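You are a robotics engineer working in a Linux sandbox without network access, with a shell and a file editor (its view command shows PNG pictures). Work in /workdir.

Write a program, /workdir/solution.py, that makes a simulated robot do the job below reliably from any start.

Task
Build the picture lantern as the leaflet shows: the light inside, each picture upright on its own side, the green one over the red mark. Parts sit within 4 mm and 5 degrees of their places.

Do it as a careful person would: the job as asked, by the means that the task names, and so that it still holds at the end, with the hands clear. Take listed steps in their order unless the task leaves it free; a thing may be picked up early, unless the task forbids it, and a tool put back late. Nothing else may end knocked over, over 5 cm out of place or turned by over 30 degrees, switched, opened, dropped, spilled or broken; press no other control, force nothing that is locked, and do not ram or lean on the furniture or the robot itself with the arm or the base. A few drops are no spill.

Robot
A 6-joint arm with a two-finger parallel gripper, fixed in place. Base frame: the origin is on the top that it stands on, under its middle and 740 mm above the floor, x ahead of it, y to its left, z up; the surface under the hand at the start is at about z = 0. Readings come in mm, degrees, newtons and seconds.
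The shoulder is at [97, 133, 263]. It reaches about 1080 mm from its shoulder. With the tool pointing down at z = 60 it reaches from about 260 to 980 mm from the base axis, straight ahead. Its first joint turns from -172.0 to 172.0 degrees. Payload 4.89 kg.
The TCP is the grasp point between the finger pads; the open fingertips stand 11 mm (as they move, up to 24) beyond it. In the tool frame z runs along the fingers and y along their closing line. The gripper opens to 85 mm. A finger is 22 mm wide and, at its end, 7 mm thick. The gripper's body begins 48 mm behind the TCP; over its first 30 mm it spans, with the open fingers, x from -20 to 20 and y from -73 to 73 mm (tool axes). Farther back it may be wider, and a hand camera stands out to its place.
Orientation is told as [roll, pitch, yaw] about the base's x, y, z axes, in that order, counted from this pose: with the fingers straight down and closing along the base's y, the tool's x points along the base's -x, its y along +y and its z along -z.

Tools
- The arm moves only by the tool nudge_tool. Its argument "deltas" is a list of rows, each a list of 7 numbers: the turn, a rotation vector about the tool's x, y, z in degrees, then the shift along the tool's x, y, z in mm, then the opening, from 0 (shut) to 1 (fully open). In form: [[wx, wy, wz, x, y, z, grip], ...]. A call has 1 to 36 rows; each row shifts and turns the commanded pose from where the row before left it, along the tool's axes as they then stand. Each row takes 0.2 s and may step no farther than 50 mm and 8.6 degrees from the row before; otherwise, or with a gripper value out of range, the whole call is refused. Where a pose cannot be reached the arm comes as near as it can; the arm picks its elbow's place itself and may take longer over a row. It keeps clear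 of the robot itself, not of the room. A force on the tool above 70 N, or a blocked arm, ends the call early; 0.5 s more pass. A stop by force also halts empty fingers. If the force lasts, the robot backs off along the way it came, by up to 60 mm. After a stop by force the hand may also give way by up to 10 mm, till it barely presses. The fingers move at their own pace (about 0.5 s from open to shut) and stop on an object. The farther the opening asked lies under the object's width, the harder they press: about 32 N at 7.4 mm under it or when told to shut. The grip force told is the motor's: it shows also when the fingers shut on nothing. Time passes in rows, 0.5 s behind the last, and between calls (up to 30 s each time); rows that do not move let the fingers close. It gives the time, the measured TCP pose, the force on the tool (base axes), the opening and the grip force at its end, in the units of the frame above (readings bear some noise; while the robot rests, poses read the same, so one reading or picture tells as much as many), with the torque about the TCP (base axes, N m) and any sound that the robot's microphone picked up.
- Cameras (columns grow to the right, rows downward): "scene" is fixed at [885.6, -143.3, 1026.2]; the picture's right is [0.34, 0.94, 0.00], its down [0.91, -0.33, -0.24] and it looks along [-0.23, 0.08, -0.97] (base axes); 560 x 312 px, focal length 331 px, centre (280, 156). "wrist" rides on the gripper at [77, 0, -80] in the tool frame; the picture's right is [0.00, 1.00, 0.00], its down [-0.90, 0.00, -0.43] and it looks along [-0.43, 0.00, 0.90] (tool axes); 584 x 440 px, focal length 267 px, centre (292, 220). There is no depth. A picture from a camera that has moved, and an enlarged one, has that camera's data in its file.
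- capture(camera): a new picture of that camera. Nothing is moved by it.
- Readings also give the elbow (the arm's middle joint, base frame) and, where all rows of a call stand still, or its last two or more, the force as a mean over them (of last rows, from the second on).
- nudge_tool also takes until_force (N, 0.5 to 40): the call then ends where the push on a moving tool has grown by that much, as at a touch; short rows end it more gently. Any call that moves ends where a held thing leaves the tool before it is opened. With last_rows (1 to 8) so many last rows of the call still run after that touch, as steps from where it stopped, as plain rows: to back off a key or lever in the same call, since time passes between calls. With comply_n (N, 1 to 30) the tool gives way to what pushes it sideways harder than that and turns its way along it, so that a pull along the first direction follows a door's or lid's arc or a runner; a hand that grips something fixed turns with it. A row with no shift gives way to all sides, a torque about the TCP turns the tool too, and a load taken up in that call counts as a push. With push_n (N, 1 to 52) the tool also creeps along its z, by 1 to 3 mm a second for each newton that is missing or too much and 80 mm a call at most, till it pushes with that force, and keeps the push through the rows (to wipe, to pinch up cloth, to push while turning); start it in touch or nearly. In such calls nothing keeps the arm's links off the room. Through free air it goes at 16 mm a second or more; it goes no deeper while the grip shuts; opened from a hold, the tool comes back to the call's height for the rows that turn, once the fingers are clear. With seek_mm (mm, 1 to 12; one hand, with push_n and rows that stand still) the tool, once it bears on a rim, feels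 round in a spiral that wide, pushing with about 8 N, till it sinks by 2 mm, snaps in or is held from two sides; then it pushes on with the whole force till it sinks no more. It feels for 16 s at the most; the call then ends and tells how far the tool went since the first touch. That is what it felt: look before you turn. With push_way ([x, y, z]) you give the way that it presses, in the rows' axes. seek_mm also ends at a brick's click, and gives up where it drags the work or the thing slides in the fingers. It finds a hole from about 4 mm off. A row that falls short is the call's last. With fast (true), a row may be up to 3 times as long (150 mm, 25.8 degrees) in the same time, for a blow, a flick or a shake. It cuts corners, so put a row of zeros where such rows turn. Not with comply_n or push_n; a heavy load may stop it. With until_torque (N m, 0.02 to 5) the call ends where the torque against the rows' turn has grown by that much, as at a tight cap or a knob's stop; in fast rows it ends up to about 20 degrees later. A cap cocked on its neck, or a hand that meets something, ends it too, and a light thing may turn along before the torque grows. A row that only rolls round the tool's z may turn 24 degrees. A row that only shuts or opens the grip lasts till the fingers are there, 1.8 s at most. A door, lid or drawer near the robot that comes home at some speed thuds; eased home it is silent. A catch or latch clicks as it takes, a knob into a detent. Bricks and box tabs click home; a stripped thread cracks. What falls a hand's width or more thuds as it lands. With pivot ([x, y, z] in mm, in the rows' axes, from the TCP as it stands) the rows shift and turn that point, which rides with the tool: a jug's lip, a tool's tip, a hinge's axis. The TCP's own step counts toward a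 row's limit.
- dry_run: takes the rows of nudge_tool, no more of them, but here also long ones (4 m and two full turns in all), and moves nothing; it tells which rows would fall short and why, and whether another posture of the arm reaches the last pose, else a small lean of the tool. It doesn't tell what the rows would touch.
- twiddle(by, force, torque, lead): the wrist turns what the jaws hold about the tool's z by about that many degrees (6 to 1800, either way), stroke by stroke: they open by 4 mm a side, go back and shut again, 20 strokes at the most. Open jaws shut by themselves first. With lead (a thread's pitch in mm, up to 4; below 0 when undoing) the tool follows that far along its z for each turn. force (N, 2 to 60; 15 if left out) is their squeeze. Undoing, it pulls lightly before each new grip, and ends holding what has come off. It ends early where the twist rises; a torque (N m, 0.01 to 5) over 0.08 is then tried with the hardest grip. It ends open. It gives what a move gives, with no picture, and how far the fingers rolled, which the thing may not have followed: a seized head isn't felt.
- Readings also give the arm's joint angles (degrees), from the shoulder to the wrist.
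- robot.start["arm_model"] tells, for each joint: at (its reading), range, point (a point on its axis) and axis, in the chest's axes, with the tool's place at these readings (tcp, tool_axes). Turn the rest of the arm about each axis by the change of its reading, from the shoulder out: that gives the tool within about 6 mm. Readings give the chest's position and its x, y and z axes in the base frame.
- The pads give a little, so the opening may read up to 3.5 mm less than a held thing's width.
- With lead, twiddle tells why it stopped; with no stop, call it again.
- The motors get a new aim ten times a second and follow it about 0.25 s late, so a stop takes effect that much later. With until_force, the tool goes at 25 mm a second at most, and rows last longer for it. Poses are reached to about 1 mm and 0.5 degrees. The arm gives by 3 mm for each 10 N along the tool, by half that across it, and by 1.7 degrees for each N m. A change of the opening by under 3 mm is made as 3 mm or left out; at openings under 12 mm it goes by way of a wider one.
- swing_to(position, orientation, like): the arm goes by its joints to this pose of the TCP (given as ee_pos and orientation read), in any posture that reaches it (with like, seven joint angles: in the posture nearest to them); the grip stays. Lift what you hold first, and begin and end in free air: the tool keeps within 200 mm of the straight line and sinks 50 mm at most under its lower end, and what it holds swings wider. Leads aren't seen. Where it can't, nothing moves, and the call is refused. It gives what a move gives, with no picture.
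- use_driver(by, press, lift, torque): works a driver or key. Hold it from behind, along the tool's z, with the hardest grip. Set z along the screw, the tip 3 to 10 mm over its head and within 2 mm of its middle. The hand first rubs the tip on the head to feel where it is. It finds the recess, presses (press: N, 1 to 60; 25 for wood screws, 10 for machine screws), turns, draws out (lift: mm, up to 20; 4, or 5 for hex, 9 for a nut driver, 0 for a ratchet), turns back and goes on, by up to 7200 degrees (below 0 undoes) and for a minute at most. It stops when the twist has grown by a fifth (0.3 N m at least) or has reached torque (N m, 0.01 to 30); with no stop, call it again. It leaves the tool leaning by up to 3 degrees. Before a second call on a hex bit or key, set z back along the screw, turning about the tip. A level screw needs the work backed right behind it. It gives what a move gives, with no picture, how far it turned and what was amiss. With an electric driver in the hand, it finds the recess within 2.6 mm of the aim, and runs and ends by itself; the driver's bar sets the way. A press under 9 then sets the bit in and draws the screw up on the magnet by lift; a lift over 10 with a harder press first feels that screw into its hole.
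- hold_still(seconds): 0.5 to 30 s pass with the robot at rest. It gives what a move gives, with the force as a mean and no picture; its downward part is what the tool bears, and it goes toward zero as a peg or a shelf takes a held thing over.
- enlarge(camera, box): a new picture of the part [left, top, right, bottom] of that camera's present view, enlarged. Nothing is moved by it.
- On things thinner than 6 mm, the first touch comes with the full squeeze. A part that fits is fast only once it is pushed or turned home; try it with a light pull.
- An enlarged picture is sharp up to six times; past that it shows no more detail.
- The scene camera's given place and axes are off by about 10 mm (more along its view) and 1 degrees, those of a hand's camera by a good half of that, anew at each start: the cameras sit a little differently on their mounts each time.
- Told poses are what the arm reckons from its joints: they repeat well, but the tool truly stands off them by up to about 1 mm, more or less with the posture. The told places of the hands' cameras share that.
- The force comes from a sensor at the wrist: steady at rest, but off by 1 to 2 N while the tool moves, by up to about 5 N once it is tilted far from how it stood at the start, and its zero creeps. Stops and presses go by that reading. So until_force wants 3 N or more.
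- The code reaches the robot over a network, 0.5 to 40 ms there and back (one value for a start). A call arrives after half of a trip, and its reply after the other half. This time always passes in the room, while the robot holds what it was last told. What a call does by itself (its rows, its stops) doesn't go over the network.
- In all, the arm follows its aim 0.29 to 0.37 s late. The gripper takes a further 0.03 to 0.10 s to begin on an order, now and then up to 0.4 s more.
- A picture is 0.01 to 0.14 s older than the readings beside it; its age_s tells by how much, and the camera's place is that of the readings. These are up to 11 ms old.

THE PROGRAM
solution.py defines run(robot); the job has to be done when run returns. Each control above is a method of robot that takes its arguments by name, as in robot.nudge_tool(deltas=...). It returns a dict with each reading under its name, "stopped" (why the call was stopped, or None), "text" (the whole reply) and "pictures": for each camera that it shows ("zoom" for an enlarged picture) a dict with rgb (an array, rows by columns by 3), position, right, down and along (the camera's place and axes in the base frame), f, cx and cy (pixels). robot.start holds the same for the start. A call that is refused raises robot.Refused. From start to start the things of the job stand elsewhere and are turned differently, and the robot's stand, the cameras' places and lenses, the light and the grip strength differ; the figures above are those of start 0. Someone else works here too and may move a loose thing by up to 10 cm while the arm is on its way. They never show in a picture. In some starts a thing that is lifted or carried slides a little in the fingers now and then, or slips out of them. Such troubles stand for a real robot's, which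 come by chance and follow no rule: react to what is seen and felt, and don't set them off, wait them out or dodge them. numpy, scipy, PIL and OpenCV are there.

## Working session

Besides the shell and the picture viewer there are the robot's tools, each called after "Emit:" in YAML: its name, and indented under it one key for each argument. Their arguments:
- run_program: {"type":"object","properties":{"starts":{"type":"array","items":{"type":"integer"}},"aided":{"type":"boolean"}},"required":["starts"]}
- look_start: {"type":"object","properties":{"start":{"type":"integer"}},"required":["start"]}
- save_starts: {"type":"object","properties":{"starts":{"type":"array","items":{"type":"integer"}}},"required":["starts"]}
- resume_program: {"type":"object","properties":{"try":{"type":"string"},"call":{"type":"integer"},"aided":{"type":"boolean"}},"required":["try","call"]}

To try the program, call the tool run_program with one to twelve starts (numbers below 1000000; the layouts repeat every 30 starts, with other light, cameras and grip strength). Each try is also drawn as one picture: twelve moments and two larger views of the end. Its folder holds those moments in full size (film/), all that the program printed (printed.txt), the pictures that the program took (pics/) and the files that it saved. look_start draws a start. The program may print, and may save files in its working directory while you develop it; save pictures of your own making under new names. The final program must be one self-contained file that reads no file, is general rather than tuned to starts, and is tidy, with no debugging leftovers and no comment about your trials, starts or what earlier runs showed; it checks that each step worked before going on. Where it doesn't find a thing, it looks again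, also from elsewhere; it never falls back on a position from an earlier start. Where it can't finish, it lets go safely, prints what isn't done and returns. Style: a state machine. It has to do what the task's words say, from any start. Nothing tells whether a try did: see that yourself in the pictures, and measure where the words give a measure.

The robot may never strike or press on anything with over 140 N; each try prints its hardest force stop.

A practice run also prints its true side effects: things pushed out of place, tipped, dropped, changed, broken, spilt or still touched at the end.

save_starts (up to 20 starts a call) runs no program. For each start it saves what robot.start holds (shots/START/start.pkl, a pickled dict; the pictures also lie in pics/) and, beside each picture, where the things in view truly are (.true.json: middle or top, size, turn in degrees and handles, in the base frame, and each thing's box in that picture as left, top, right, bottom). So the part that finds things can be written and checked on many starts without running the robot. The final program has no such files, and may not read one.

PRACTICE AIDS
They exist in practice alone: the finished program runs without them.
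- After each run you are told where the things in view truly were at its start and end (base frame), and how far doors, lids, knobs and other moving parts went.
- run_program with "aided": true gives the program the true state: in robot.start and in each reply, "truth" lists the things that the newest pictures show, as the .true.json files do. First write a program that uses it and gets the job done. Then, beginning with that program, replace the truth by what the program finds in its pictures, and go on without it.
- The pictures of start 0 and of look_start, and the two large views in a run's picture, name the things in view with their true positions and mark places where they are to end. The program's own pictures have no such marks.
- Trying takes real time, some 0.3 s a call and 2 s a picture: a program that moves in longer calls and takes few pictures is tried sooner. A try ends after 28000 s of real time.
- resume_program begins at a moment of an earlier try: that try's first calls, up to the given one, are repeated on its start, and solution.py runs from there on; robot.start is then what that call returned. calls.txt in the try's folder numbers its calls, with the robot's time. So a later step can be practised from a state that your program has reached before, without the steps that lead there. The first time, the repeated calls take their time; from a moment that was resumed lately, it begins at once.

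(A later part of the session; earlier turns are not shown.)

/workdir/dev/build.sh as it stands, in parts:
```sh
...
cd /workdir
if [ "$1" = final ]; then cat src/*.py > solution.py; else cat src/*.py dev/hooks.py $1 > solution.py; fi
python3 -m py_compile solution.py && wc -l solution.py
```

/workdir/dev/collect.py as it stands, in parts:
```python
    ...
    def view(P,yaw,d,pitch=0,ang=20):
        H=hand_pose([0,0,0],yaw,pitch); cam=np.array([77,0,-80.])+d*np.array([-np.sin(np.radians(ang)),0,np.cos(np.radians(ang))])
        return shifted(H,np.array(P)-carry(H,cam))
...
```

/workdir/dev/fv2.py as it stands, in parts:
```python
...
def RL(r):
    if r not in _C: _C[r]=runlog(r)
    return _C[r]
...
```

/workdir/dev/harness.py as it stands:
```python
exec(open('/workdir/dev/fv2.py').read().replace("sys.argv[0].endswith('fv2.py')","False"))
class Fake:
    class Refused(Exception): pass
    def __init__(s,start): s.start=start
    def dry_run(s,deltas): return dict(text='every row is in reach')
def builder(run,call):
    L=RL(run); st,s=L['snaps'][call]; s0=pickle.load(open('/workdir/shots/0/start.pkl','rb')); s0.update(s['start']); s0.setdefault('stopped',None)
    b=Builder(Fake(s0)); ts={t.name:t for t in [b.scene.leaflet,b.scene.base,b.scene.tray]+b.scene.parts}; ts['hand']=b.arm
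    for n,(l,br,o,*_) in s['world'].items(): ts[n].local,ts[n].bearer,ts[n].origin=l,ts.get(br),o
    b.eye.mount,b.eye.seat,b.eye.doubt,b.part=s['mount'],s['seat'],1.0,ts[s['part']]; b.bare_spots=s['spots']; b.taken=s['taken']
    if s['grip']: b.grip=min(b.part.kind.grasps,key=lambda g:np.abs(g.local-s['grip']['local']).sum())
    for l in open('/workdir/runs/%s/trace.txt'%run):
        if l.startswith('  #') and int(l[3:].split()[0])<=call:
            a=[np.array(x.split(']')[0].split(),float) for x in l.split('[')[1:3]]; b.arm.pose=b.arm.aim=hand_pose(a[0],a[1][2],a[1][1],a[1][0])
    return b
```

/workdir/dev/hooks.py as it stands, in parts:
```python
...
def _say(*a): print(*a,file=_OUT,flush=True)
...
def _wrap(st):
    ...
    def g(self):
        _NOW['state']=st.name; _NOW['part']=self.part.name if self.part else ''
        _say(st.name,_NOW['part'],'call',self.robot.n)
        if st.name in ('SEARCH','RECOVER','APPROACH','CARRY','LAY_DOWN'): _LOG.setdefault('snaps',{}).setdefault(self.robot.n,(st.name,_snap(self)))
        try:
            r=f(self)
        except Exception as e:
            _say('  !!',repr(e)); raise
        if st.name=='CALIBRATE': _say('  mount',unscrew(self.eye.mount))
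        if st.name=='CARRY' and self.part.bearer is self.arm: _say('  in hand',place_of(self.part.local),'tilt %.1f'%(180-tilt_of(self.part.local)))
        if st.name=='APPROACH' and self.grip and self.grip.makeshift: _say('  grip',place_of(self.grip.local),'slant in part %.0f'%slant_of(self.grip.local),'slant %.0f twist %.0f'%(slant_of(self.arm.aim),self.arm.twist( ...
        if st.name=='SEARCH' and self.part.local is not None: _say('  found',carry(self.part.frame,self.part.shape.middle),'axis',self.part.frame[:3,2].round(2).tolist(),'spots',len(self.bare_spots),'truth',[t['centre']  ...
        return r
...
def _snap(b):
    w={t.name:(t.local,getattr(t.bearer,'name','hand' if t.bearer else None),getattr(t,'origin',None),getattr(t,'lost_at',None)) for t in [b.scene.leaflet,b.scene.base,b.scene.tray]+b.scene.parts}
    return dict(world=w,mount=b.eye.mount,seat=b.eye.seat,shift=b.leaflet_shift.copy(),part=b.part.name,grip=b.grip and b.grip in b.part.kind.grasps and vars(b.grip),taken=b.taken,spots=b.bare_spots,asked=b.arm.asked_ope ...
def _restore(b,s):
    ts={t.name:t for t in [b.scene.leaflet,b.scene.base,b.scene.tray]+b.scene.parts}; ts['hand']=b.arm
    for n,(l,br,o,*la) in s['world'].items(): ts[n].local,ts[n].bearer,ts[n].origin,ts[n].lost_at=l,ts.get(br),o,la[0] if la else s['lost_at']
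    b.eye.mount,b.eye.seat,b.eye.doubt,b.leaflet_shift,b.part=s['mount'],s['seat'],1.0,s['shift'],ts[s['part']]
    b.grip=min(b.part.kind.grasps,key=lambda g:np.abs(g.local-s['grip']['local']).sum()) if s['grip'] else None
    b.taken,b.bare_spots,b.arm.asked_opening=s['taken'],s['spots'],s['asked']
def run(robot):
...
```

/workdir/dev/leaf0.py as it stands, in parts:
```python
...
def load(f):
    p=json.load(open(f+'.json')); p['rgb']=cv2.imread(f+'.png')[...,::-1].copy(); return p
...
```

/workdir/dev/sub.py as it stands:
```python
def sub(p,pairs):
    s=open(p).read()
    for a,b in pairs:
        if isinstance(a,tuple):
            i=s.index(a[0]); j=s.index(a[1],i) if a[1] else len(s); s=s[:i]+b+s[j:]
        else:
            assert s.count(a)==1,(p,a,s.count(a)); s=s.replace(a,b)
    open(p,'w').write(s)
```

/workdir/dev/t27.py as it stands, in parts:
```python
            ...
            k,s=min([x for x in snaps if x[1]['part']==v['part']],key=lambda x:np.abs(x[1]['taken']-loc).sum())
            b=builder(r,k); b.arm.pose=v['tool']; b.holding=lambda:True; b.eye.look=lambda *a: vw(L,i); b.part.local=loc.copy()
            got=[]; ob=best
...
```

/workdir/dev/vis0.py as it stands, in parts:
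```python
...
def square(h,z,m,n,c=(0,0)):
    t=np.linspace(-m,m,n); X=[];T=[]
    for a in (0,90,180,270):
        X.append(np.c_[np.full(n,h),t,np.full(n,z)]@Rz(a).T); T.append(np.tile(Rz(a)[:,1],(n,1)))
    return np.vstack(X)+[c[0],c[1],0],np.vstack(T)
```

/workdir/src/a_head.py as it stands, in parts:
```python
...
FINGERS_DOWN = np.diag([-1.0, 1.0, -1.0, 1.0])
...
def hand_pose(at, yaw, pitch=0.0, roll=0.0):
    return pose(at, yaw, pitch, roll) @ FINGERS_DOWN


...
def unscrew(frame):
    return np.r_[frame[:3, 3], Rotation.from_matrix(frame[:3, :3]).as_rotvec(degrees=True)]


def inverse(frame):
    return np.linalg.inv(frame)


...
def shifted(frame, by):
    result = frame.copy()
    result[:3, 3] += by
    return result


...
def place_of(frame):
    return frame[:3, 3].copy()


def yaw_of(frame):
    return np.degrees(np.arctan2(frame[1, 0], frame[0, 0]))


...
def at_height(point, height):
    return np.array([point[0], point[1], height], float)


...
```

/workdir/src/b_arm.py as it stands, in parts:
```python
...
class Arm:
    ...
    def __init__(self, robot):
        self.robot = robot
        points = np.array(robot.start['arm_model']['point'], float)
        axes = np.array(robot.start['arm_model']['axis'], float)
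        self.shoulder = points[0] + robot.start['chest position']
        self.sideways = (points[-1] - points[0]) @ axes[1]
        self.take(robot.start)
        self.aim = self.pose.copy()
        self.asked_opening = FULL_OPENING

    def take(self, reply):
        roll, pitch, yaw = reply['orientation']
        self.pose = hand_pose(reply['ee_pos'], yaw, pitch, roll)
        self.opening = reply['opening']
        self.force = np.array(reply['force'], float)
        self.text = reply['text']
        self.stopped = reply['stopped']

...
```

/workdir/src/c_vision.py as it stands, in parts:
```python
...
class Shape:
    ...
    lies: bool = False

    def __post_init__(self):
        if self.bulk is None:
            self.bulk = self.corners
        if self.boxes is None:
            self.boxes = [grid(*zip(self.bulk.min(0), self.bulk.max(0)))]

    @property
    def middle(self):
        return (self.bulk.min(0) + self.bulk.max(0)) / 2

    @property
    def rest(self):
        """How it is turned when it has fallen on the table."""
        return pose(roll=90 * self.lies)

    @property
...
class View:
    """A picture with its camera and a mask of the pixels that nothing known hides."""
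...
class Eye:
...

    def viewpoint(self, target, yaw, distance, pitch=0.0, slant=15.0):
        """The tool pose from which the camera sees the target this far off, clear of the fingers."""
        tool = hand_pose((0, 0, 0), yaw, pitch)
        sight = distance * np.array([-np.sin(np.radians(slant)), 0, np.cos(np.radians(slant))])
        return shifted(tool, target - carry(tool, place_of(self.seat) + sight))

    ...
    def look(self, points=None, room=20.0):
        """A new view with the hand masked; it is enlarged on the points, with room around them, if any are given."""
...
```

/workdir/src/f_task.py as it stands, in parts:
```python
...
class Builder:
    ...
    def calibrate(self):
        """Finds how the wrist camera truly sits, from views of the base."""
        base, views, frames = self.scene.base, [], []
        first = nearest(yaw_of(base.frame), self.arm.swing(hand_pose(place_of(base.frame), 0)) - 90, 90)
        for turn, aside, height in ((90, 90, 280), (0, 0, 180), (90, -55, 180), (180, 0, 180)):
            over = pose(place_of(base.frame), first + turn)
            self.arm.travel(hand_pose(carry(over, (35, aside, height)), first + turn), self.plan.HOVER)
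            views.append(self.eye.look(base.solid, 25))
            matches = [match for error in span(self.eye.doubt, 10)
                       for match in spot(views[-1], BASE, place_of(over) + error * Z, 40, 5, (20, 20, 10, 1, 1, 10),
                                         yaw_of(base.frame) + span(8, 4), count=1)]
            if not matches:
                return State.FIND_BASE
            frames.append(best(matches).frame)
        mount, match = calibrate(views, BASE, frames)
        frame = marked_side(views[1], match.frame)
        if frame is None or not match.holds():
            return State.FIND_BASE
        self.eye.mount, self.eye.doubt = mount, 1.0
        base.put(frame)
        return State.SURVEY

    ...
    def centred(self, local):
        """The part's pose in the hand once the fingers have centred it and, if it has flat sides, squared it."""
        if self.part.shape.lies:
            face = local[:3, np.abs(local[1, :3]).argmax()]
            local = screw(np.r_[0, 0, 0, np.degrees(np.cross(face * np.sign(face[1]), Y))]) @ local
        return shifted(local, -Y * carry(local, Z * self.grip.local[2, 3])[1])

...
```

View /workdir/dev/m.png

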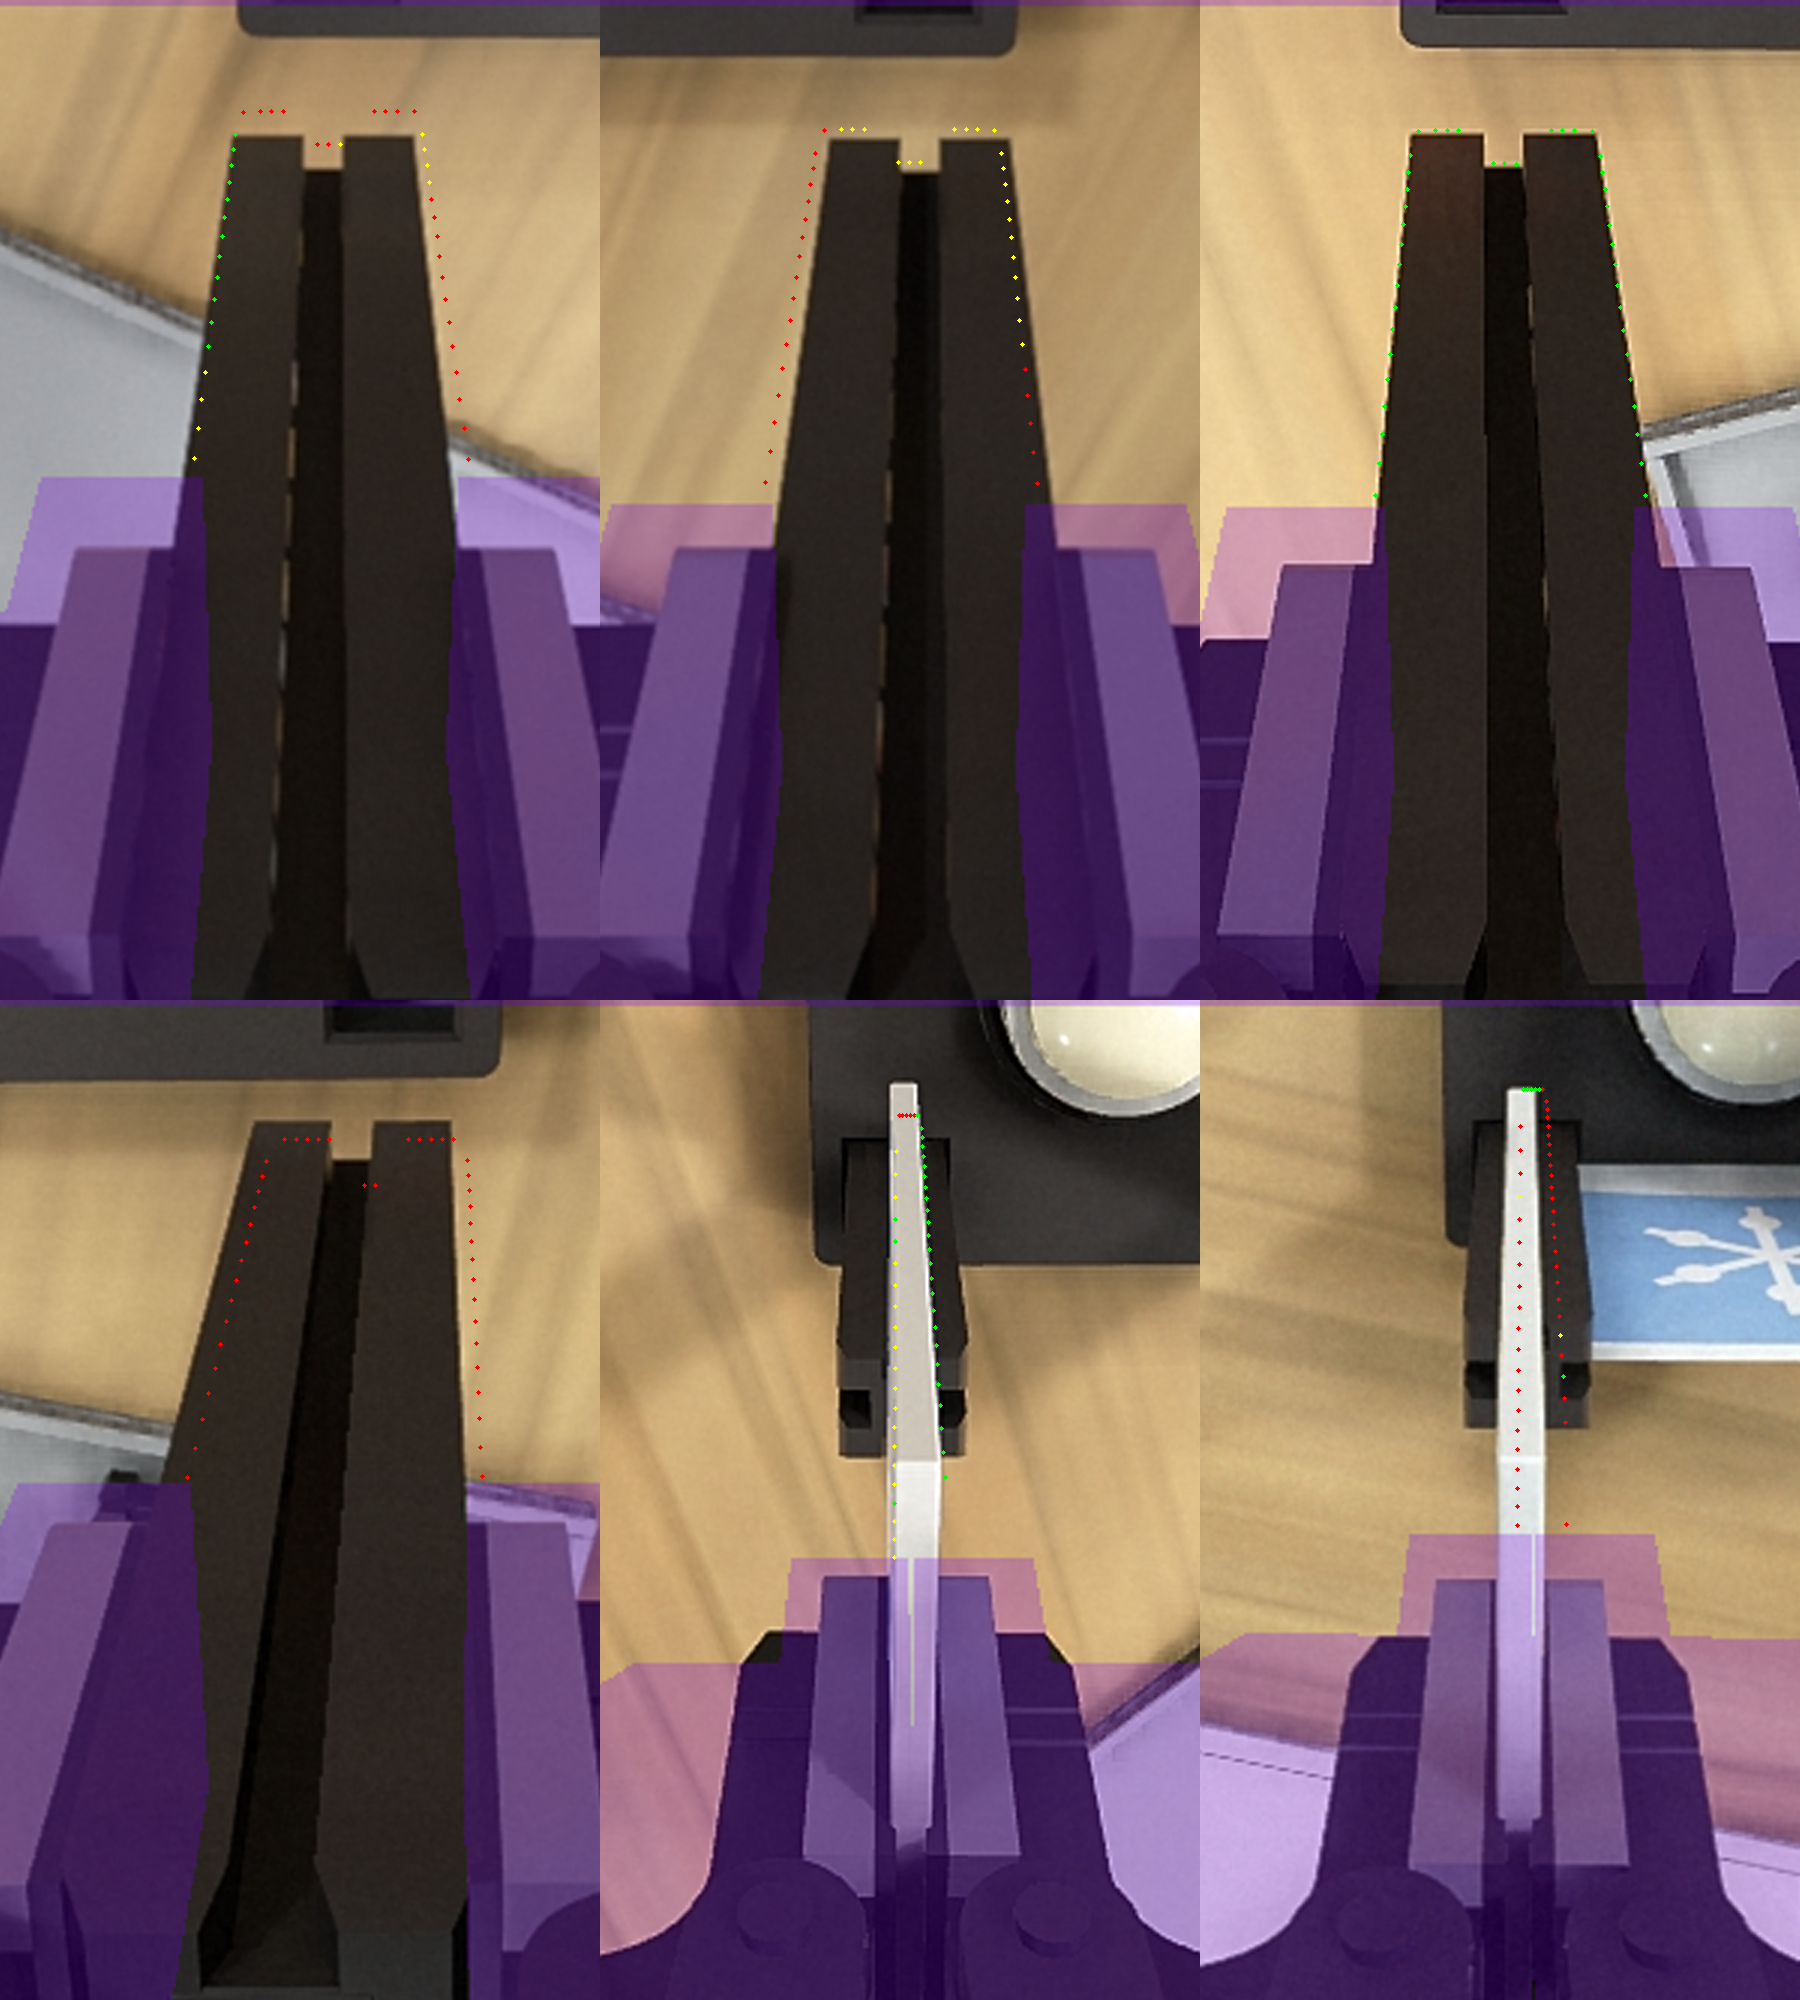

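```bash
cd /workdir && cat > dev/t29.py <<'EOF'
exec(open('/workdir/dev/harness.py').read())
from collections import defaultdict
D=defaultdict(list)
for r in ('018_start68','019_start75','019_start76','019_start81'):
    L=RL(r); seat=next(iter(L['snaps'].values()))[1]['seat']; prev=None
    for i,v in enumerate(L['views']):
        if v['tool'] is None or v['pic']['rgb'].shape[0]!=440: continue
        t=View(v['pic']).told@inverse(seat); d=unscrew(inverse(v['tool'])@t); D[v['state']].append(d)
        if r=='018_start68' and 14<i<34: print(i,v['state'],d,v['pic'].get('age_s'))
for k,v in D.items(): print(k,len(v),'rms',np.sqrt(np.mean(np.square(v),0)))
EOF
python3 dev/t29.py; sed -n 1,12p runs/019_start75/calls.txt | cut -c1-200
```

```text
15 CARRY [ 0.4  -1.32  0.7  -0.04 -0.05  0.01] 0.05
16 CHECK [ 0.28 -1.21  0.23  0.02 -0.03 -0.01] 0.05
17 APPROACH [ 0.22  0.27  0.12 -0.   -0.06 -0.02] 0.048
18 CARRY [-2.03 -1.46 -0.09 -0.05 -0.02  0.04] 0.051
19 CARRY [-2.03 -1.46 -0.08 -0.05 -0.01  0.04] 0.037
20 CHECK [-2.06 -1.72  0.03 -0.1  -0.02  0.01] 0.051
21 APPROACH [ 0.17 -0.09  0.17  0.04 -0.07  0.02] 0.053
22 CARRY [-0.07 -1.6   0.28 -0.01 -0.01 -0.  ] 0.042
23 CARRY [-0.07 -1.6   0.28 -0.01 -0.01 -0.  ] 0.029
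24 CHECK [-0.05 -1.46  0.34 -0.05  0.   -0.02] 0.039
25 APPROACH [0.22 0.24 0.01 0.05 0.   0.04] 0.034
26 CARRY [-0.11  0.77  0.23 -0.02  0.05 -0.03] 0.023
27 CARRY [-0.11  0.77  0.23 -0.02  0.05 -0.03] 0.043
28 CHECK [ 0.03  0.48  0.09  0.06 -0.02  0.03] 0.026
29 APPROACH [ 0.33  0.06  0.12 -0.04 -0.04 -0.03] 0.034
30 SEARCH [-0.33 -1.96  0.3  -0.04  0.01  0.02] 0.023
31 SEARCH [-1.88 -1.8   0.37 -0.03  0.05 -0.02] 0.021
32 SEARCH [ 0.23 -1.09  0.26  0.03 -0.03  0.03] 0.034
33 SEARCH [-1.38  0.88  0.21 -0.03  0.08 -0.02] 0.037
FIND_LEAFLET 4 rms [1.67 1.48 0.28 0.08 0.11 0.03]
MOVE_LEAFLET 3 rms [2.   1.27 0.19 0.09 0.13 0.04]
FIND_BASE 4 rms [0.57 1.27 0.23 0.08 0.03 0.03]
CALIBRATE 16 rms [0.84 1.34 0.23 0.06 0.05 0.04]
SURVEY 15 rms [1.28 1.35 0.24 0.07 0.03 0.07]
APPROACH 44 rms [0.79 0.59 0.22 0.06 0.05 0.04]
CARRY 86 rms [1.33 1.11 0.25 0.06 0.06 0.04]
CHECK 26 rms [1.01 1.21 0.26 0.08 0.05 0.03]
SEARCH 111 rms [1.12 1.46 0.24 0.07 0.1  0.04]
RETURN_LEAFLET 3 rms [1.99 1.31 0.11 0.04 0.17 0.03]
1 2.1 s nudge_tool
2 2.1 s capture
3 7.6 s nudge_tool
4 7.7 s capture
5 7.8 s dry_run
6 13.9 s nudge_tool
7 13.9 s capture
8 16.9 s nudge_tool
9 16.9 s enlarge
10 20.4 s nudge_tool
11 20.5 s enlarge
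12 24.2 s nudge_tool
```

```bash
cd /workdir && cat > dev/t29.py <<'EOF'
exec(open('/workdir/dev/harness.py').read())
for r in ('018_start68','019_start75','019_start76','019_start81'):
    L=RL(r); A=[];B=[];S=[]
    for i,v in enumerate(L['views']):
        if v['tool'] is None or v['pic']['rgb'].shape[0]!=440: continue
        A.append(np.hstack([v['tool'][:3,:3],np.eye(3)])); B.append(np.array(v['pic']['position'])-place_of(v['tool'])); S.append((i,v['state'],yaw_of(v['tool']@FINGERS_DOWN),place_of(v['tool'])))
    x=np.linalg.lstsq(np.vstack(A),np.hstack(B),rcond=None)[0]; res=(np.hstack(B)-np.vstack(A)@x).reshape(-1,3); print(r,x,'rms',res.std(0))
    if r=='018_start68':
        for s,a,b in list(zip(S,A,B))[8:40]: print('  ',s[0],s[1],'%.0f'%s[2],s[3],b-a[:,:3]@np.array([77,0,-80.]))
EOF
python3 dev/t29.py; python3 -c "
import pickle;s=pickle.load(open('/workdir/shots/0/start.pkl','rb'));print(s['ee_pos'],s['orientation'],{k:v for k,v in s['pictures']['wrist'].items() if k!='rgb'})"
```

```text
018_start68 [ 76.91  -0.04 -80.58  -1.42   0.57  -1.76] rms [0.15 0.15 0.18]
   10 SURVEY 97 [ 613.1 -333.1  524. ] [-1.37  0.94 -1.2 ]
   11 SURVEY 97 [ 613.1 -333.1  524. ] [-1.47  0.94 -1.2 ]
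   12 APPROACH -45 [ 650.7 -482.7  175.4] [-0.96  0.65 -1.1 ]
   13 APPROACH -45 [ 649.1 -483.3   92.3] [-1.06  0.55 -1.33]
   14 CARRY -52 [ 496.4 -334.6  180.8] [-1.61  0.59 -1.67]
   15 CARRY -52 [ 496.4 -334.6  180.8] [-1.61  0.59 -1.67]
   16 CHECK -52 [ 465.  -295.3  173.7] [-1.4   0.58 -1.17]
   17 APPROACH 1 [ 697.7 -364.9  175. ] [-1.32  0.69 -1.1 ]
   18 CARRY -156 [ 410.5 -270.7  255.8] [-1.33  0.52 -0.83]
   19 CARRY -156 [ 410.5 -270.7  255.8] [-1.33  0.52 -0.83]
   20 CHECK -156 [ 409.4 -273.1  174.4] [-1.49  0.85 -0.97]
   21 APPROACH 1 [ 695.3 -276.   175. ] [-1.28  0.43 -1.16]
   22 CARRY -66 [ 440.3 -350.8  256.6] [-1.44  0.4  -1.2 ]
   23 CARRY -66 [ 440.3 -350.8  256.6] [-1.44  0.4  -1.2 ]
   24 CHECK -67 [ 443.6 -353.9  174.2] [-1.38  0.45 -1.23]
   25 APPROACH 1 [ 755.7 -362.7  174.3] [-1.23  0.8  -0.9 ]
   26 CARRY 24 [ 484.5 -239.3  256.6] [-1.23  0.74 -1.07]
   27 CARRY 24 [ 484.5 -239.3  256.6] [-1.23  0.74 -1.07]
   28 CHECK 24 [ 488.  -238.4  174.1] [-1.4   0.54 -1.  ]
   29 APPROACH 1 [ 753.3 -273.5  174.5] [-1.4   0.41 -1.07]
   30 SEARCH -83 [ 535.3 -197.8  513. ] [-1.59  0.38 -1.22]
   31 SEARCH -144 [ 782.4 -235.6  408.1] [-1.6   0.57 -1.2 ]
   32 SEARCH -33 [ 665.6 -239.6  408.2] [-1.37  0.24 -1.2 ]
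   33 SEARCH 76 [ 709.3 -347.6  408.7] [-1.13  0.77 -1.  ]
   34 SEARCH 78 [ 753.8 -278.7  260.8] [-1.38  0.32 -1.03]
   35 SEARCH -32 [ 748.7 -269.6  261.1] [-1.2   0.19 -1.2 ]
   36 SEARCH -142 [ 759.8 -267.9  261.3] [-1.67  0.61 -1.2 ]
   37 APPROACH 2 [ 754.4 -272.2  175.4] [-1.36  0.66 -1.5 ]
   38 CARRY -66 [ 522.8 -315.5  255.5] [-1.59  0.39 -1.27]
   39 CARRY -66 [ 522.8 -315.5  255.5] [-1.59  0.39 -1.27]
   40 CHECK -67 [ 525.7 -318.2  173.8] [-1.23  0.3  -1.27]
   41 APPROACH 1 [ 856.8 -291.6  175.1] [-1.38  0.86 -1.17]
019_start75 [ 76.94  -0.   -80.31   1.01   1.11  -1.49] rms [0.15 0.17 0.16]
019_start76 [ 78.59   0.03 -79.4    0.4   -1.09  -1.13] rms [0.14 0.18 0.17]
019_start81 [ 76.91  -0.02 -80.04   0.97  -1.    -1.16] rms [0.17 0.14 0.16]
[565.5, -0.8, 322.6] [0.0, 0.0, 0.0] {'position': array([487.8,  -1.9, 401.7]), 'right': array([-2.e-04,  1.e+00,  9.e-04]), 'down': array([ 9.023e-01, -2.000e-04,  4.312e-01]), 'along': array([ 4.312e-01,  9.000e-04, -9.023e-01]), 'f': 266.9, 'cx': 292.0, 'cy': 220.0, 'age_s': 0.045}
```

```bash
cd /workdir && cat > /tmp/e1.py <<'EOF'
exec(open('dev/sub.py').read())
sub('src/b_arm.py',[("""        self.take(robot.start)
""","""        self.zero = np.zeros(3)
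        self.take(robot.start)
"""),("hand_pose(reply['ee_pos'], yaw, pitch, roll)","hand_pose(self.zero + reply['ee_pos'], yaw, pitch, roll)"),
("""    @property
    def place(self):""","""    def shift_zero(self, by):
        self.zero, self.pose, self.aim = self.zero + by, shifted(self.pose, by), shifted(self.aim, by)

    @property
    def place(self):""")])
sub('src/c_vision.py',[("""    def viewpoint(self""","""    def align(self, tools, views):
        \"\"\"Takes out the level shift between the told places of tool and camera; the newest view comes last.\"\"\"
        turns = np.vstack([np.hstack([tool[:2, :2], np.eye(2)]) for tool in tools])
        misses = np.concatenate([(view.told - tool @ self.seat)[:2, 3] for tool, view in zip(tools, views)])
        self.arm.shift_zero(at_height(np.linalg.lstsq(turns, misses, rcond=None)[0][2:], 0))
        self.seat = inverse(self.arm.pose) @ views[-1].told

    def viewpoint(self""")])
sub('src/f_task.py',[("base, views, frames = self.scene.base, [], []","base, tools, views, frames = self.scene.base, [], [], []"),
("""            views.append(self.eye.look(base.solid, 25))
""","""            tools.append(self.arm.pose)
            views.append(self.eye.look(base.solid, 25))
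"""),
("""        self.eye.mount, self.eye.doubt = mount, 1.0
""","""        self.eye.align(tools, views)
        self.eye.mount, self.eye.doubt = mount, 1.0
""")])
sub('dev/hooks.py',[("_say('  mount',unscrew(self.eye.mount))","_say('  mount',unscrew(self.eye.mount),'zero',self.arm.zero,'seat',place_of(self.eye.seat))"),
("return dict(world=w,","return dict(zero=b.arm.zero,world=w,"),("    b.taken,b.bare_spots,","    b.arm.shift_zero(s.get('zero',np.zeros(3)))\n    b.taken,b.bare_spots,")])
sub('dev/t27.py',[("    snaps=[","""    vs=[v for v in L['views'] if v['tool'] is not None and v['pic']['rgb'].shape[0]==440]
    bias=at_height(np.linalg.lstsq(np.vstack([np.hstack([v['tool'][:3,:3],np.eye(3)]) for v in vs[10:]]),np.hstack([np.array(v['pic']['position'])-place_of(v['tool']) for v in vs[10:]]),rcond=None)[0][3:],0) if len(vs)>12 else 0
    snaps=["""),
("b=builder(r,k); b.arm.pose=v['tool'];","b=builder(r,k); v['tool']=shifted(v['tool'],bias); loc=b.centred(inverse(shifted(b.part.origin@inverse(loc),bias))@b.part.origin); tk=v['tool']@loc; b.arm.pose=v['tool'];")])
EOF
python3 /tmp/e1.py; python3 dev/t27.py '01[89]'
```

```text
PANEL 22 meas-truth med [ 0.2  -0.42 -0.46] sd [1.22 0.74 0.63] support [0.74 0.79 0.94] seen [0.52 0.58 0.66]
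    01972 52 true [-1.2  -0.57 24.57] meas [-0.15  0.49 23.91] rot [-0.47 -0.06  0.13] sup 0.82 tilt 0 seen 0.52 False
POST 75 meas-truth med [-0.41  0.09  0.02] sd [1.   1.07 0.71] support [0.78 0.85 0.9 ] seen [0.4  0.57 0.59]
    01863 38 true [ 2.   -0.3  -0.95] meas [-0.52 -0.05 -0.76] rot [-0.02  0.11  0.01] sup 0.82 tilt 1 seen 0.59 False
    01865 38 true [-5.64 -0.25  3.45] meas [-7.66  1.15  8.8 ] rot [-0.22  0.3  -0.93] sup 0.83 tilt 120 seen 0.40 True
    01871 37 true [-0.37  2.18 -0.42] meas [-0.8 -0.   0.3] rot [ 0.01 -0.26 -0.  ] sup 0.95 tilt 0 seen 0.58 False
    01972 32 true [ 1.87 -0.87  0.01] meas [-0.37 -0.26  0.44] rot [-0.15  0.1   0.02] sup 0.90 tilt 0 seen 0.57 False
    01972 44 true [-1.14 -0.51 18.77] meas [-0.81 -0.11 19.74] rot [-0.03  0.05  0.01] sup 0.92 tilt 0 seen 0.67 False
    01975 22 true [0.01 2.37 0.16] meas [-0.16 -0.02 -0.08] rot [-0.   -0.14  0.  ] sup 0.95 tilt 1 seen 0.59 False
    01975 42 true [ 2.08 -0.9  -0.32] meas [-0.34 -0.24 -0.09] rot [-0.14 -0.09  0.02] sup 0.95 tilt 1 seen 0.59 False
    01977 42 true [ 5.28 -1.02 13.31] meas [ 3.74 -0.36 13.48] rot [0.68 1.45 0.36] sup 1.00 tilt 42 seen 0.73 True
LIGHT 21 meas-truth med [-0.03 -0.2   0.19] sd [0.95 0.95 0.31] support [0.81 0.84 0.89] seen [0.72 0.73 0.76]
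ROOF 1 meas-truth med [-0.86  0.56 -0.05] sd [0. 0. 0.] support [1. 1. 1.] seen [0.69 0.69 0.69]
```

```bash
cd /workdir && wc -l src/*.py dev/hooks.py dev/force.py && cat dev/build.sh && cat src/a_head.py src/b_arm.py
```

```text
  145 src/a_head.py
  196 src/b_arm.py
  412 src/c_vision.py
  240 src/d_things.py
  153 src/e_plan.py
  550 src/f_task.py
  110 dev/hooks.py
    1 dev/force.py
 1807 total
#!/bin/sh
cd /workdir
if [ "$1" = final ]; then cat src/*.py > solution.py; else cat src/*.py dev/hooks.py $1 > solution.py; fi
python3 -m py_compile solution.py && wc -l solution.py
"""Builds the picture lantern: light, four posts, four pictures, roof.

Lengths are in mm and angles in degrees. Poses are 4 x 4 matrices.
"""
import copy
import itertools
from collections import Counter
from dataclasses import dataclass, replace
from enum import Enum, auto

import cv2
import numpy as np
from scipy.ndimage import gaussian_filter1d, maximum_filter1d
from scipy.optimize import linear_sum_assignment
from scipy.spatial.transform import Rotation

X, Y, Z = np.eye(3)
FINGERS_DOWN = np.diag([-1.0, 1.0, -1.0, 1.0])
FULL_OPENING = 85.0


class Trouble(Exception):
    """A step did not work out."""


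# ---------------------------------------------------------------- geometry

def pose(at=(0, 0, 0), yaw=0.0, pitch=0.0, roll=0.0):
    result = np.eye(4)
    result[:3, :3] = Rotation.from_euler('ZYX', [yaw, pitch, roll], degrees=True).as_matrix()
    result[:3, 3] = at
    return result


def hand_pose(at, yaw, pitch=0.0, roll=0.0):
    return pose(at, yaw, pitch, roll) @ FINGERS_DOWN


def screw(values):
    """The pose made of a shift and a rotation vector."""
    result = np.eye(4)
    result[:3, :3] = cv2.Rodrigues(np.radians(np.asarray(values[3:6], float)))[0]
    result[:3, 3] = values[:3]
    return result


def screws(values):
    """A stack of poses, from rows of a shift and a rotation vector."""
    result = np.tile(np.eye(4), (len(values), 1, 1))
    result[:, :3, :3] = Rotation.from_rotvec(values[:, 3:], degrees=True).as_matrix()
    result[:, :3, 3] = values[:, :3]
    return result


def unscrew(frame):
    return np.r_[frame[:3, 3], Rotation.from_matrix(frame[:3, :3]).as_rotvec(degrees=True)]


def inverse(frame):
    return np.linalg.inv(frame)


def carry(frame, points):
    return np.asarray(points) @ frame[:3, :3].T + frame[:3, 3]


def carry_each(frames, points):
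    return points @ frames[:, :3, :3].swapaxes(1, 2) + frames[:, None, :3, 3]


def shifted(frame, by):
    result = frame.copy()
    result[:3, 3] += by
    return result


def lifted(frame, height):
    return shifted(frame, Z * (height - frame[2, 3]))


def place_of(frame):
    return frame[:3, 3].copy()


def yaw_of(frame):
    return np.degrees(np.arctan2(frame[1, 0], frame[0, 0]))


def tilt_of(frame):
    return np.degrees(np.arccos(np.clip(frame[2, 2], -1, 1)))


def heading(angle):
    return np.array([np.cos(np.radians(angle)), np.sin(np.radians(angle)), 0.0])


def bearing(vector):
    return np.degrees(np.arctan2(vector[1], vector[0]))


def nearest(angle, to, period=360.0):
    return to + (angle - to + period / 2) % period - period / 2


def at_height(point, height):
    return np.array([point[0], point[1], height], float)


def upright(frame, height=0.0):
    return pose(at_height(place_of(frame), height), yaw_of(frame))


def length(vector):
    return float(np.linalg.norm(vector))


def unit(vector):
    return vector / length(vector)


def grid(*axes):
    return np.stack(np.meshgrid(*axes, indexing='ij'), -1).reshape(-1, len(axes)).astype(float)


def span(reach, step):
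    count = int(np.ceil(reach / step))
    return np.arange(-count, count + 1) * float(step)


def block(half_x, half_y, low, high):
    return grid((-half_x, half_x), (-half_y, half_y), (low, high))


def gap(boxes, others, most=20.0):
    """How far apart two sets of boxes are at least, up to most; each box is given by its corners as in block."""
    apart = np.maximum(boxes.min(1)[:, None] - others.max(1), others.min(1) - boxes.max(1)[:, None]).max(2)
    pairs = [side[index] for side, index in zip((boxes, others), np.nonzero(apart < most))]
    edges = [side[:, (4, 2, 1)] - side[:, :1] for side in pairs]
    axes = np.hstack(edges + [np.cross(edges[0][:, :, None], edges[1][:, None]).reshape(-1, 9, 3)])
    sizes = np.linalg.norm(axes, axis=2)
    first, second = (side @ axes.swapaxes(1, 2) for side in pairs)
    along = np.maximum(first.min(1) - second.max(1), second.min(1) - first.max(1)) / np.maximum(sizes, 1e-3)
    return np.where(sizes > 1e-3, along, -np.inf).max(1).min(initial=most)


# --------------------------------------------------------------------- arm

def fingertip_reach(opening):
    """How far the fingertips, which swing on links, stand beyond the TCP."""
    return float(np.sqrt(57.0 ** 2 - (opening / 2 - 5.9) ** 2) - 32.7)


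def hand_solids(opening, margin=0.0):
    """Convex pieces that cover the gripper in a picture, in the tool frame."""
    inner, tip = opening / 2 - margin, fingertip_reach(opening) + margin
    solids = [block(38, 45, -100, -62 + margin)]
    for side in (-1, 1):
        pad = grid((-12, 12), (inner, opening / 2 + 9 + margin), (tip, tip - 40))
        links = np.vstack([grid((-14, 14), (inner + 5, opening / 2 + 21 + margin), (tip - 18,)),
                           grid((-20, 20), (inner + 2, opening / 2 + 33 + margin), (tip - 44,)),
                           grid((-20, 20), (5, 75), (-65,))])
        solids += [pad * (1, side, 1), links * (1, side, 1)]
    return solids


def hand_boxes(opening):
    """Boxes that hold the gripper and its camera, in the tool frame."""
    half, tip = opening / 2, fingertip_reach(opening)
    finger = [grid((-11, 11), (half, half + 8), (-48, tip)), grid((-14, 14), (half + 5, half + 20), (-48, tip - 18)),
              grid((-20, 20), (0, half + 32), (-48, min(tip - 42, -24)))]
    body = [block(20, 73, -78, -48), block(45, 73, -200, -78), grid((0, 100), (-30, 30), (-130, -60))]
    return np.array(finger + [box * (1, -1, 1) for box in finger] + body)


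class Arm:
    """Moves the tool to poses in the base frame and keeps the newest readings."""

    ROW_TIME = 0.2
    ROWS_PER_CALL = 36
    TURN_PER_ROW = 7.5
    MOST_TWIST = 165.0
    TOOL_LENGTH = 242.0
    WRIST_OFFSET = 100.0
    STRETCH = 808.0  # of upper arm and forearm, with the elbow still a little bent

    def __init__(self, robot):
        self.robot = robot
        points = np.array(robot.start['arm_model']['point'], float)
        axes = np.array(robot.start['arm_model']['axis'], float)
        self.shoulder = points[0] + robot.start['chest position']
        self.sideways = (points[-1] - points[0]) @ axes[1]
        self.zero = np.zeros(3)
        self.take(robot.start)
        self.aim = self.pose.copy()
        self.asked_opening = FULL_OPENING

    def take(self, reply):
        roll, pitch, yaw = reply['orientation']
        self.pose = hand_pose(self.zero + reply['ee_pos'], yaw, pitch, roll)
        self.opening = reply['opening']
        self.force = np.array(reply['force'], float)
        self.text = reply['text']
        self.stopped = reply['stopped']

    def shift_zero(self, by):
        self.zero, self.pose, self.aim = self.zero + by, shifted(self.pose, by), shifted(self.aim, by)

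    @property
    def place(self):
        return place_of(self.pose)

    @property
    def frame(self):
        return self.pose

    def swing(self, tool):
        """The first joint's angle with the tool at this pose."""
        wrist = carry(tool, -self.TOOL_LENGTH * Z) - self.shoulder
        return bearing(wrist) - np.degrees(np.arcsin(min(1.0, self.sideways / length(wrist[:2]))))

    def angles(self, tool):
        """Yaw, pitch and roll; the yaw is counted so that the wrist stays within its range."""
        angles = Rotation.from_matrix((tool @ FINGERS_DOWN)[:3, :3]).as_euler('ZYX', degrees=True)
        angles[0] = nearest(angles[0], self.swing(tool))
        return angles

    def wrist(self, tool):
        """The frame at the tool's root, with x towards the forearm's end and y along the elbow's axis."""
        across = heading(self.swing(tool) + 90)
        back = unit(np.cross(across, tool[:3, 2]))
        frame = pose(carry(tool, -self.TOOL_LENGTH * Z))
        frame[:3, :3] = np.column_stack([back, across, np.cross(back, across)])
        return frame

    def twist(self, tool):
        """How far the last joint is turned from the middle of its range."""
        return np.degrees(np.arccos(np.clip(self.wrist(tool)[:3, 0] @ tool[:3, 0], -1, 1)))

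    def overreach(self, tool):
        """How much too far from the shoulder the pose is."""
        forearm = carry(self.wrist(tool), (self.WRIST_OFFSET, -self.sideways, 0)) - self.shoulder
        return length(forearm[:2]) - np.sqrt(self.STRETCH ** 2 - forearm[2] ** 2)

    def drawn_in(self, tool, leeway=0.0):
        """The pose, moved towards the shoulder as far as it takes to reach it."""
        return shifted(tool, -heading(self.swing(tool)) * max(0, self.overreach(tool) - leeway))

    def boxes(self, tool, opening):
        """Boxes that hold the hand and the wrist."""
        joints = [block(55, 55, -55, 55), grid((45, 155), (-self.sideways - 50, 55), (-55, 55))]
        return np.vstack([carry(tool, hand_boxes(opening)), carry(self.wrist(tool), joints)])

    def path(self, start, goal, speed):
        first, last = self.angles(start), self.angles(goal)
        way = place_of(goal) - place_of(start)
        turn = max(length(last - first), length(unscrew(inverse(start) @ goal)[3:]))
        count = max(1, int(np.ceil(max(length(way) / (speed * self.ROW_TIME), turn / self.TURN_PER_ROW))))
        weights = np.ones(count)
        if count > 1 and speed > 60:
            weights = np.r_[0.5, np.ones(count - 1), 0.5]
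        leeway = max(0, self.overreach(start), self.overreach(goal)) + 1
        return [self.drawn_in(hand_pose(place_of(start) + share * way, *(first + share * (last - first))), leeway)
                for share in np.cumsum(weights) / weights.sum()]

    def rows(self, poses):
        steps = [unscrew(inverse(before) @ after) for before, after in zip([self.aim] + poses, poses)]
        return [[float(v) for v in (*step[3:], *step[:3], self.asked_opening / FULL_OPENING)] for step in steps]

    def send(self, poses, **options):
        """Runs one call through these poses; tells whether it ran to its end."""
        start = self.aim
        self.take(self.robot.nudge_tool(deltas=self.rows(poses), **options))
        miss = unscrew(inverse(poses[-1]) @ self.pose)
        if self.stopped and "on the row's line" in self.stopped:
            way = place_of(poses[-1]) - place_of(start)
            self.aim = shifted(start, way * ((self.place - place_of(start)) @ way) / max(way @ way, 1e-9))
        elif self.stopped or 'out of reach' in self.text or length(miss[:3]) > 12 or length(miss[3:]) > 3:
            self.aim = self.pose.copy()
        else:
            free = length(self.force) < 3.5
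            self.aim = poses[-1] @ screw(miss * (0.15 if free else 0.0))
            return True
        return False

    def reaches(self, *goals):
        """Whether the arm can go by way of these poses."""
        if max(map(self.twist, goals)) > self.MOST_TWIST:
            return False
        poses = []
        for start, goal in zip((self.aim,) + goals, goals):
            poses += self.path(start, goal, 500)[::-6][::-1]
        try:
            return 'every row is in reach' in self.robot.dry_run(deltas=self.rows(poses))['text']
        except self.robot.Refused:
            return False

    def move(self, *goals, speed=180.0):
        """Goes through free air by way of these poses, and comes to rest."""
        poses = []
        for start, goal in zip((self.aim,) + goals, goals):
            poses += self.path(start, goal, speed)
        poses.append(goals[-1])
        for first in range(0, len(poses), self.ROWS_PER_CALL):
            if not self.send(poses[first:first + self.ROWS_PER_CALL]):
                raise Trouble('a move ended early (%s)' % (self.stopped or 'out of reach'))

    def route(self, goal, height):
        """The way up to a clear height, across, and down to the goal."""
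        if length((place_of(goal) - self.place)[:2]) < 25 and length(self.angles(goal) - self.angles(self.aim)) < 15:
            return [goal]
        return [self.drawn_in(lifted(end, height)) for end in (self.aim, goal) if end[2, 3] < height - 1] + [goal]

    def travel(self, goal, height, speed=180.0):
        self.move(*self.route(goal, height), speed=speed)

    def shift(self, by, speed=100.0):
        self.move(shifted(self.aim, by), speed=speed)

    def rise(self, height, speed=150.0):
        if self.aim[2, 3] < height - 1:
            self.move(self.drawn_in(lifted(self.aim, height)), speed=speed)

    def feel(self, by, force, speed=20.0):
        """Goes straight on until it meets this force; tells whether it met it."""
        poses = self.path(self.aim, shifted(self.aim, by), speed)
        for first in range(0, len(poses), self.ROWS_PER_CALL):
            if not self.send(poses[first:first + self.ROWS_PER_CALL], until_force=force):
                if self.stopped and 'as much as was asked' in self.stopped:
                    return True
                raise Trouble('a move ended early (%s)' % (self.stopped or 'out of reach'))
        return False

    def steer(self, goal, force, speed=20.0, point=(0, 0, 0)):
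        """Feels its way towards the goal, without turning, so that a point of the tool gets to its place there."""
        return self.feel(carry(goal, point) - carry(self.pose, point), force, speed)

    def set_opening(self, opening):
        self.asked_opening = float(np.clip(opening, 0, FULL_OPENING))
        self.send([self.aim])
```

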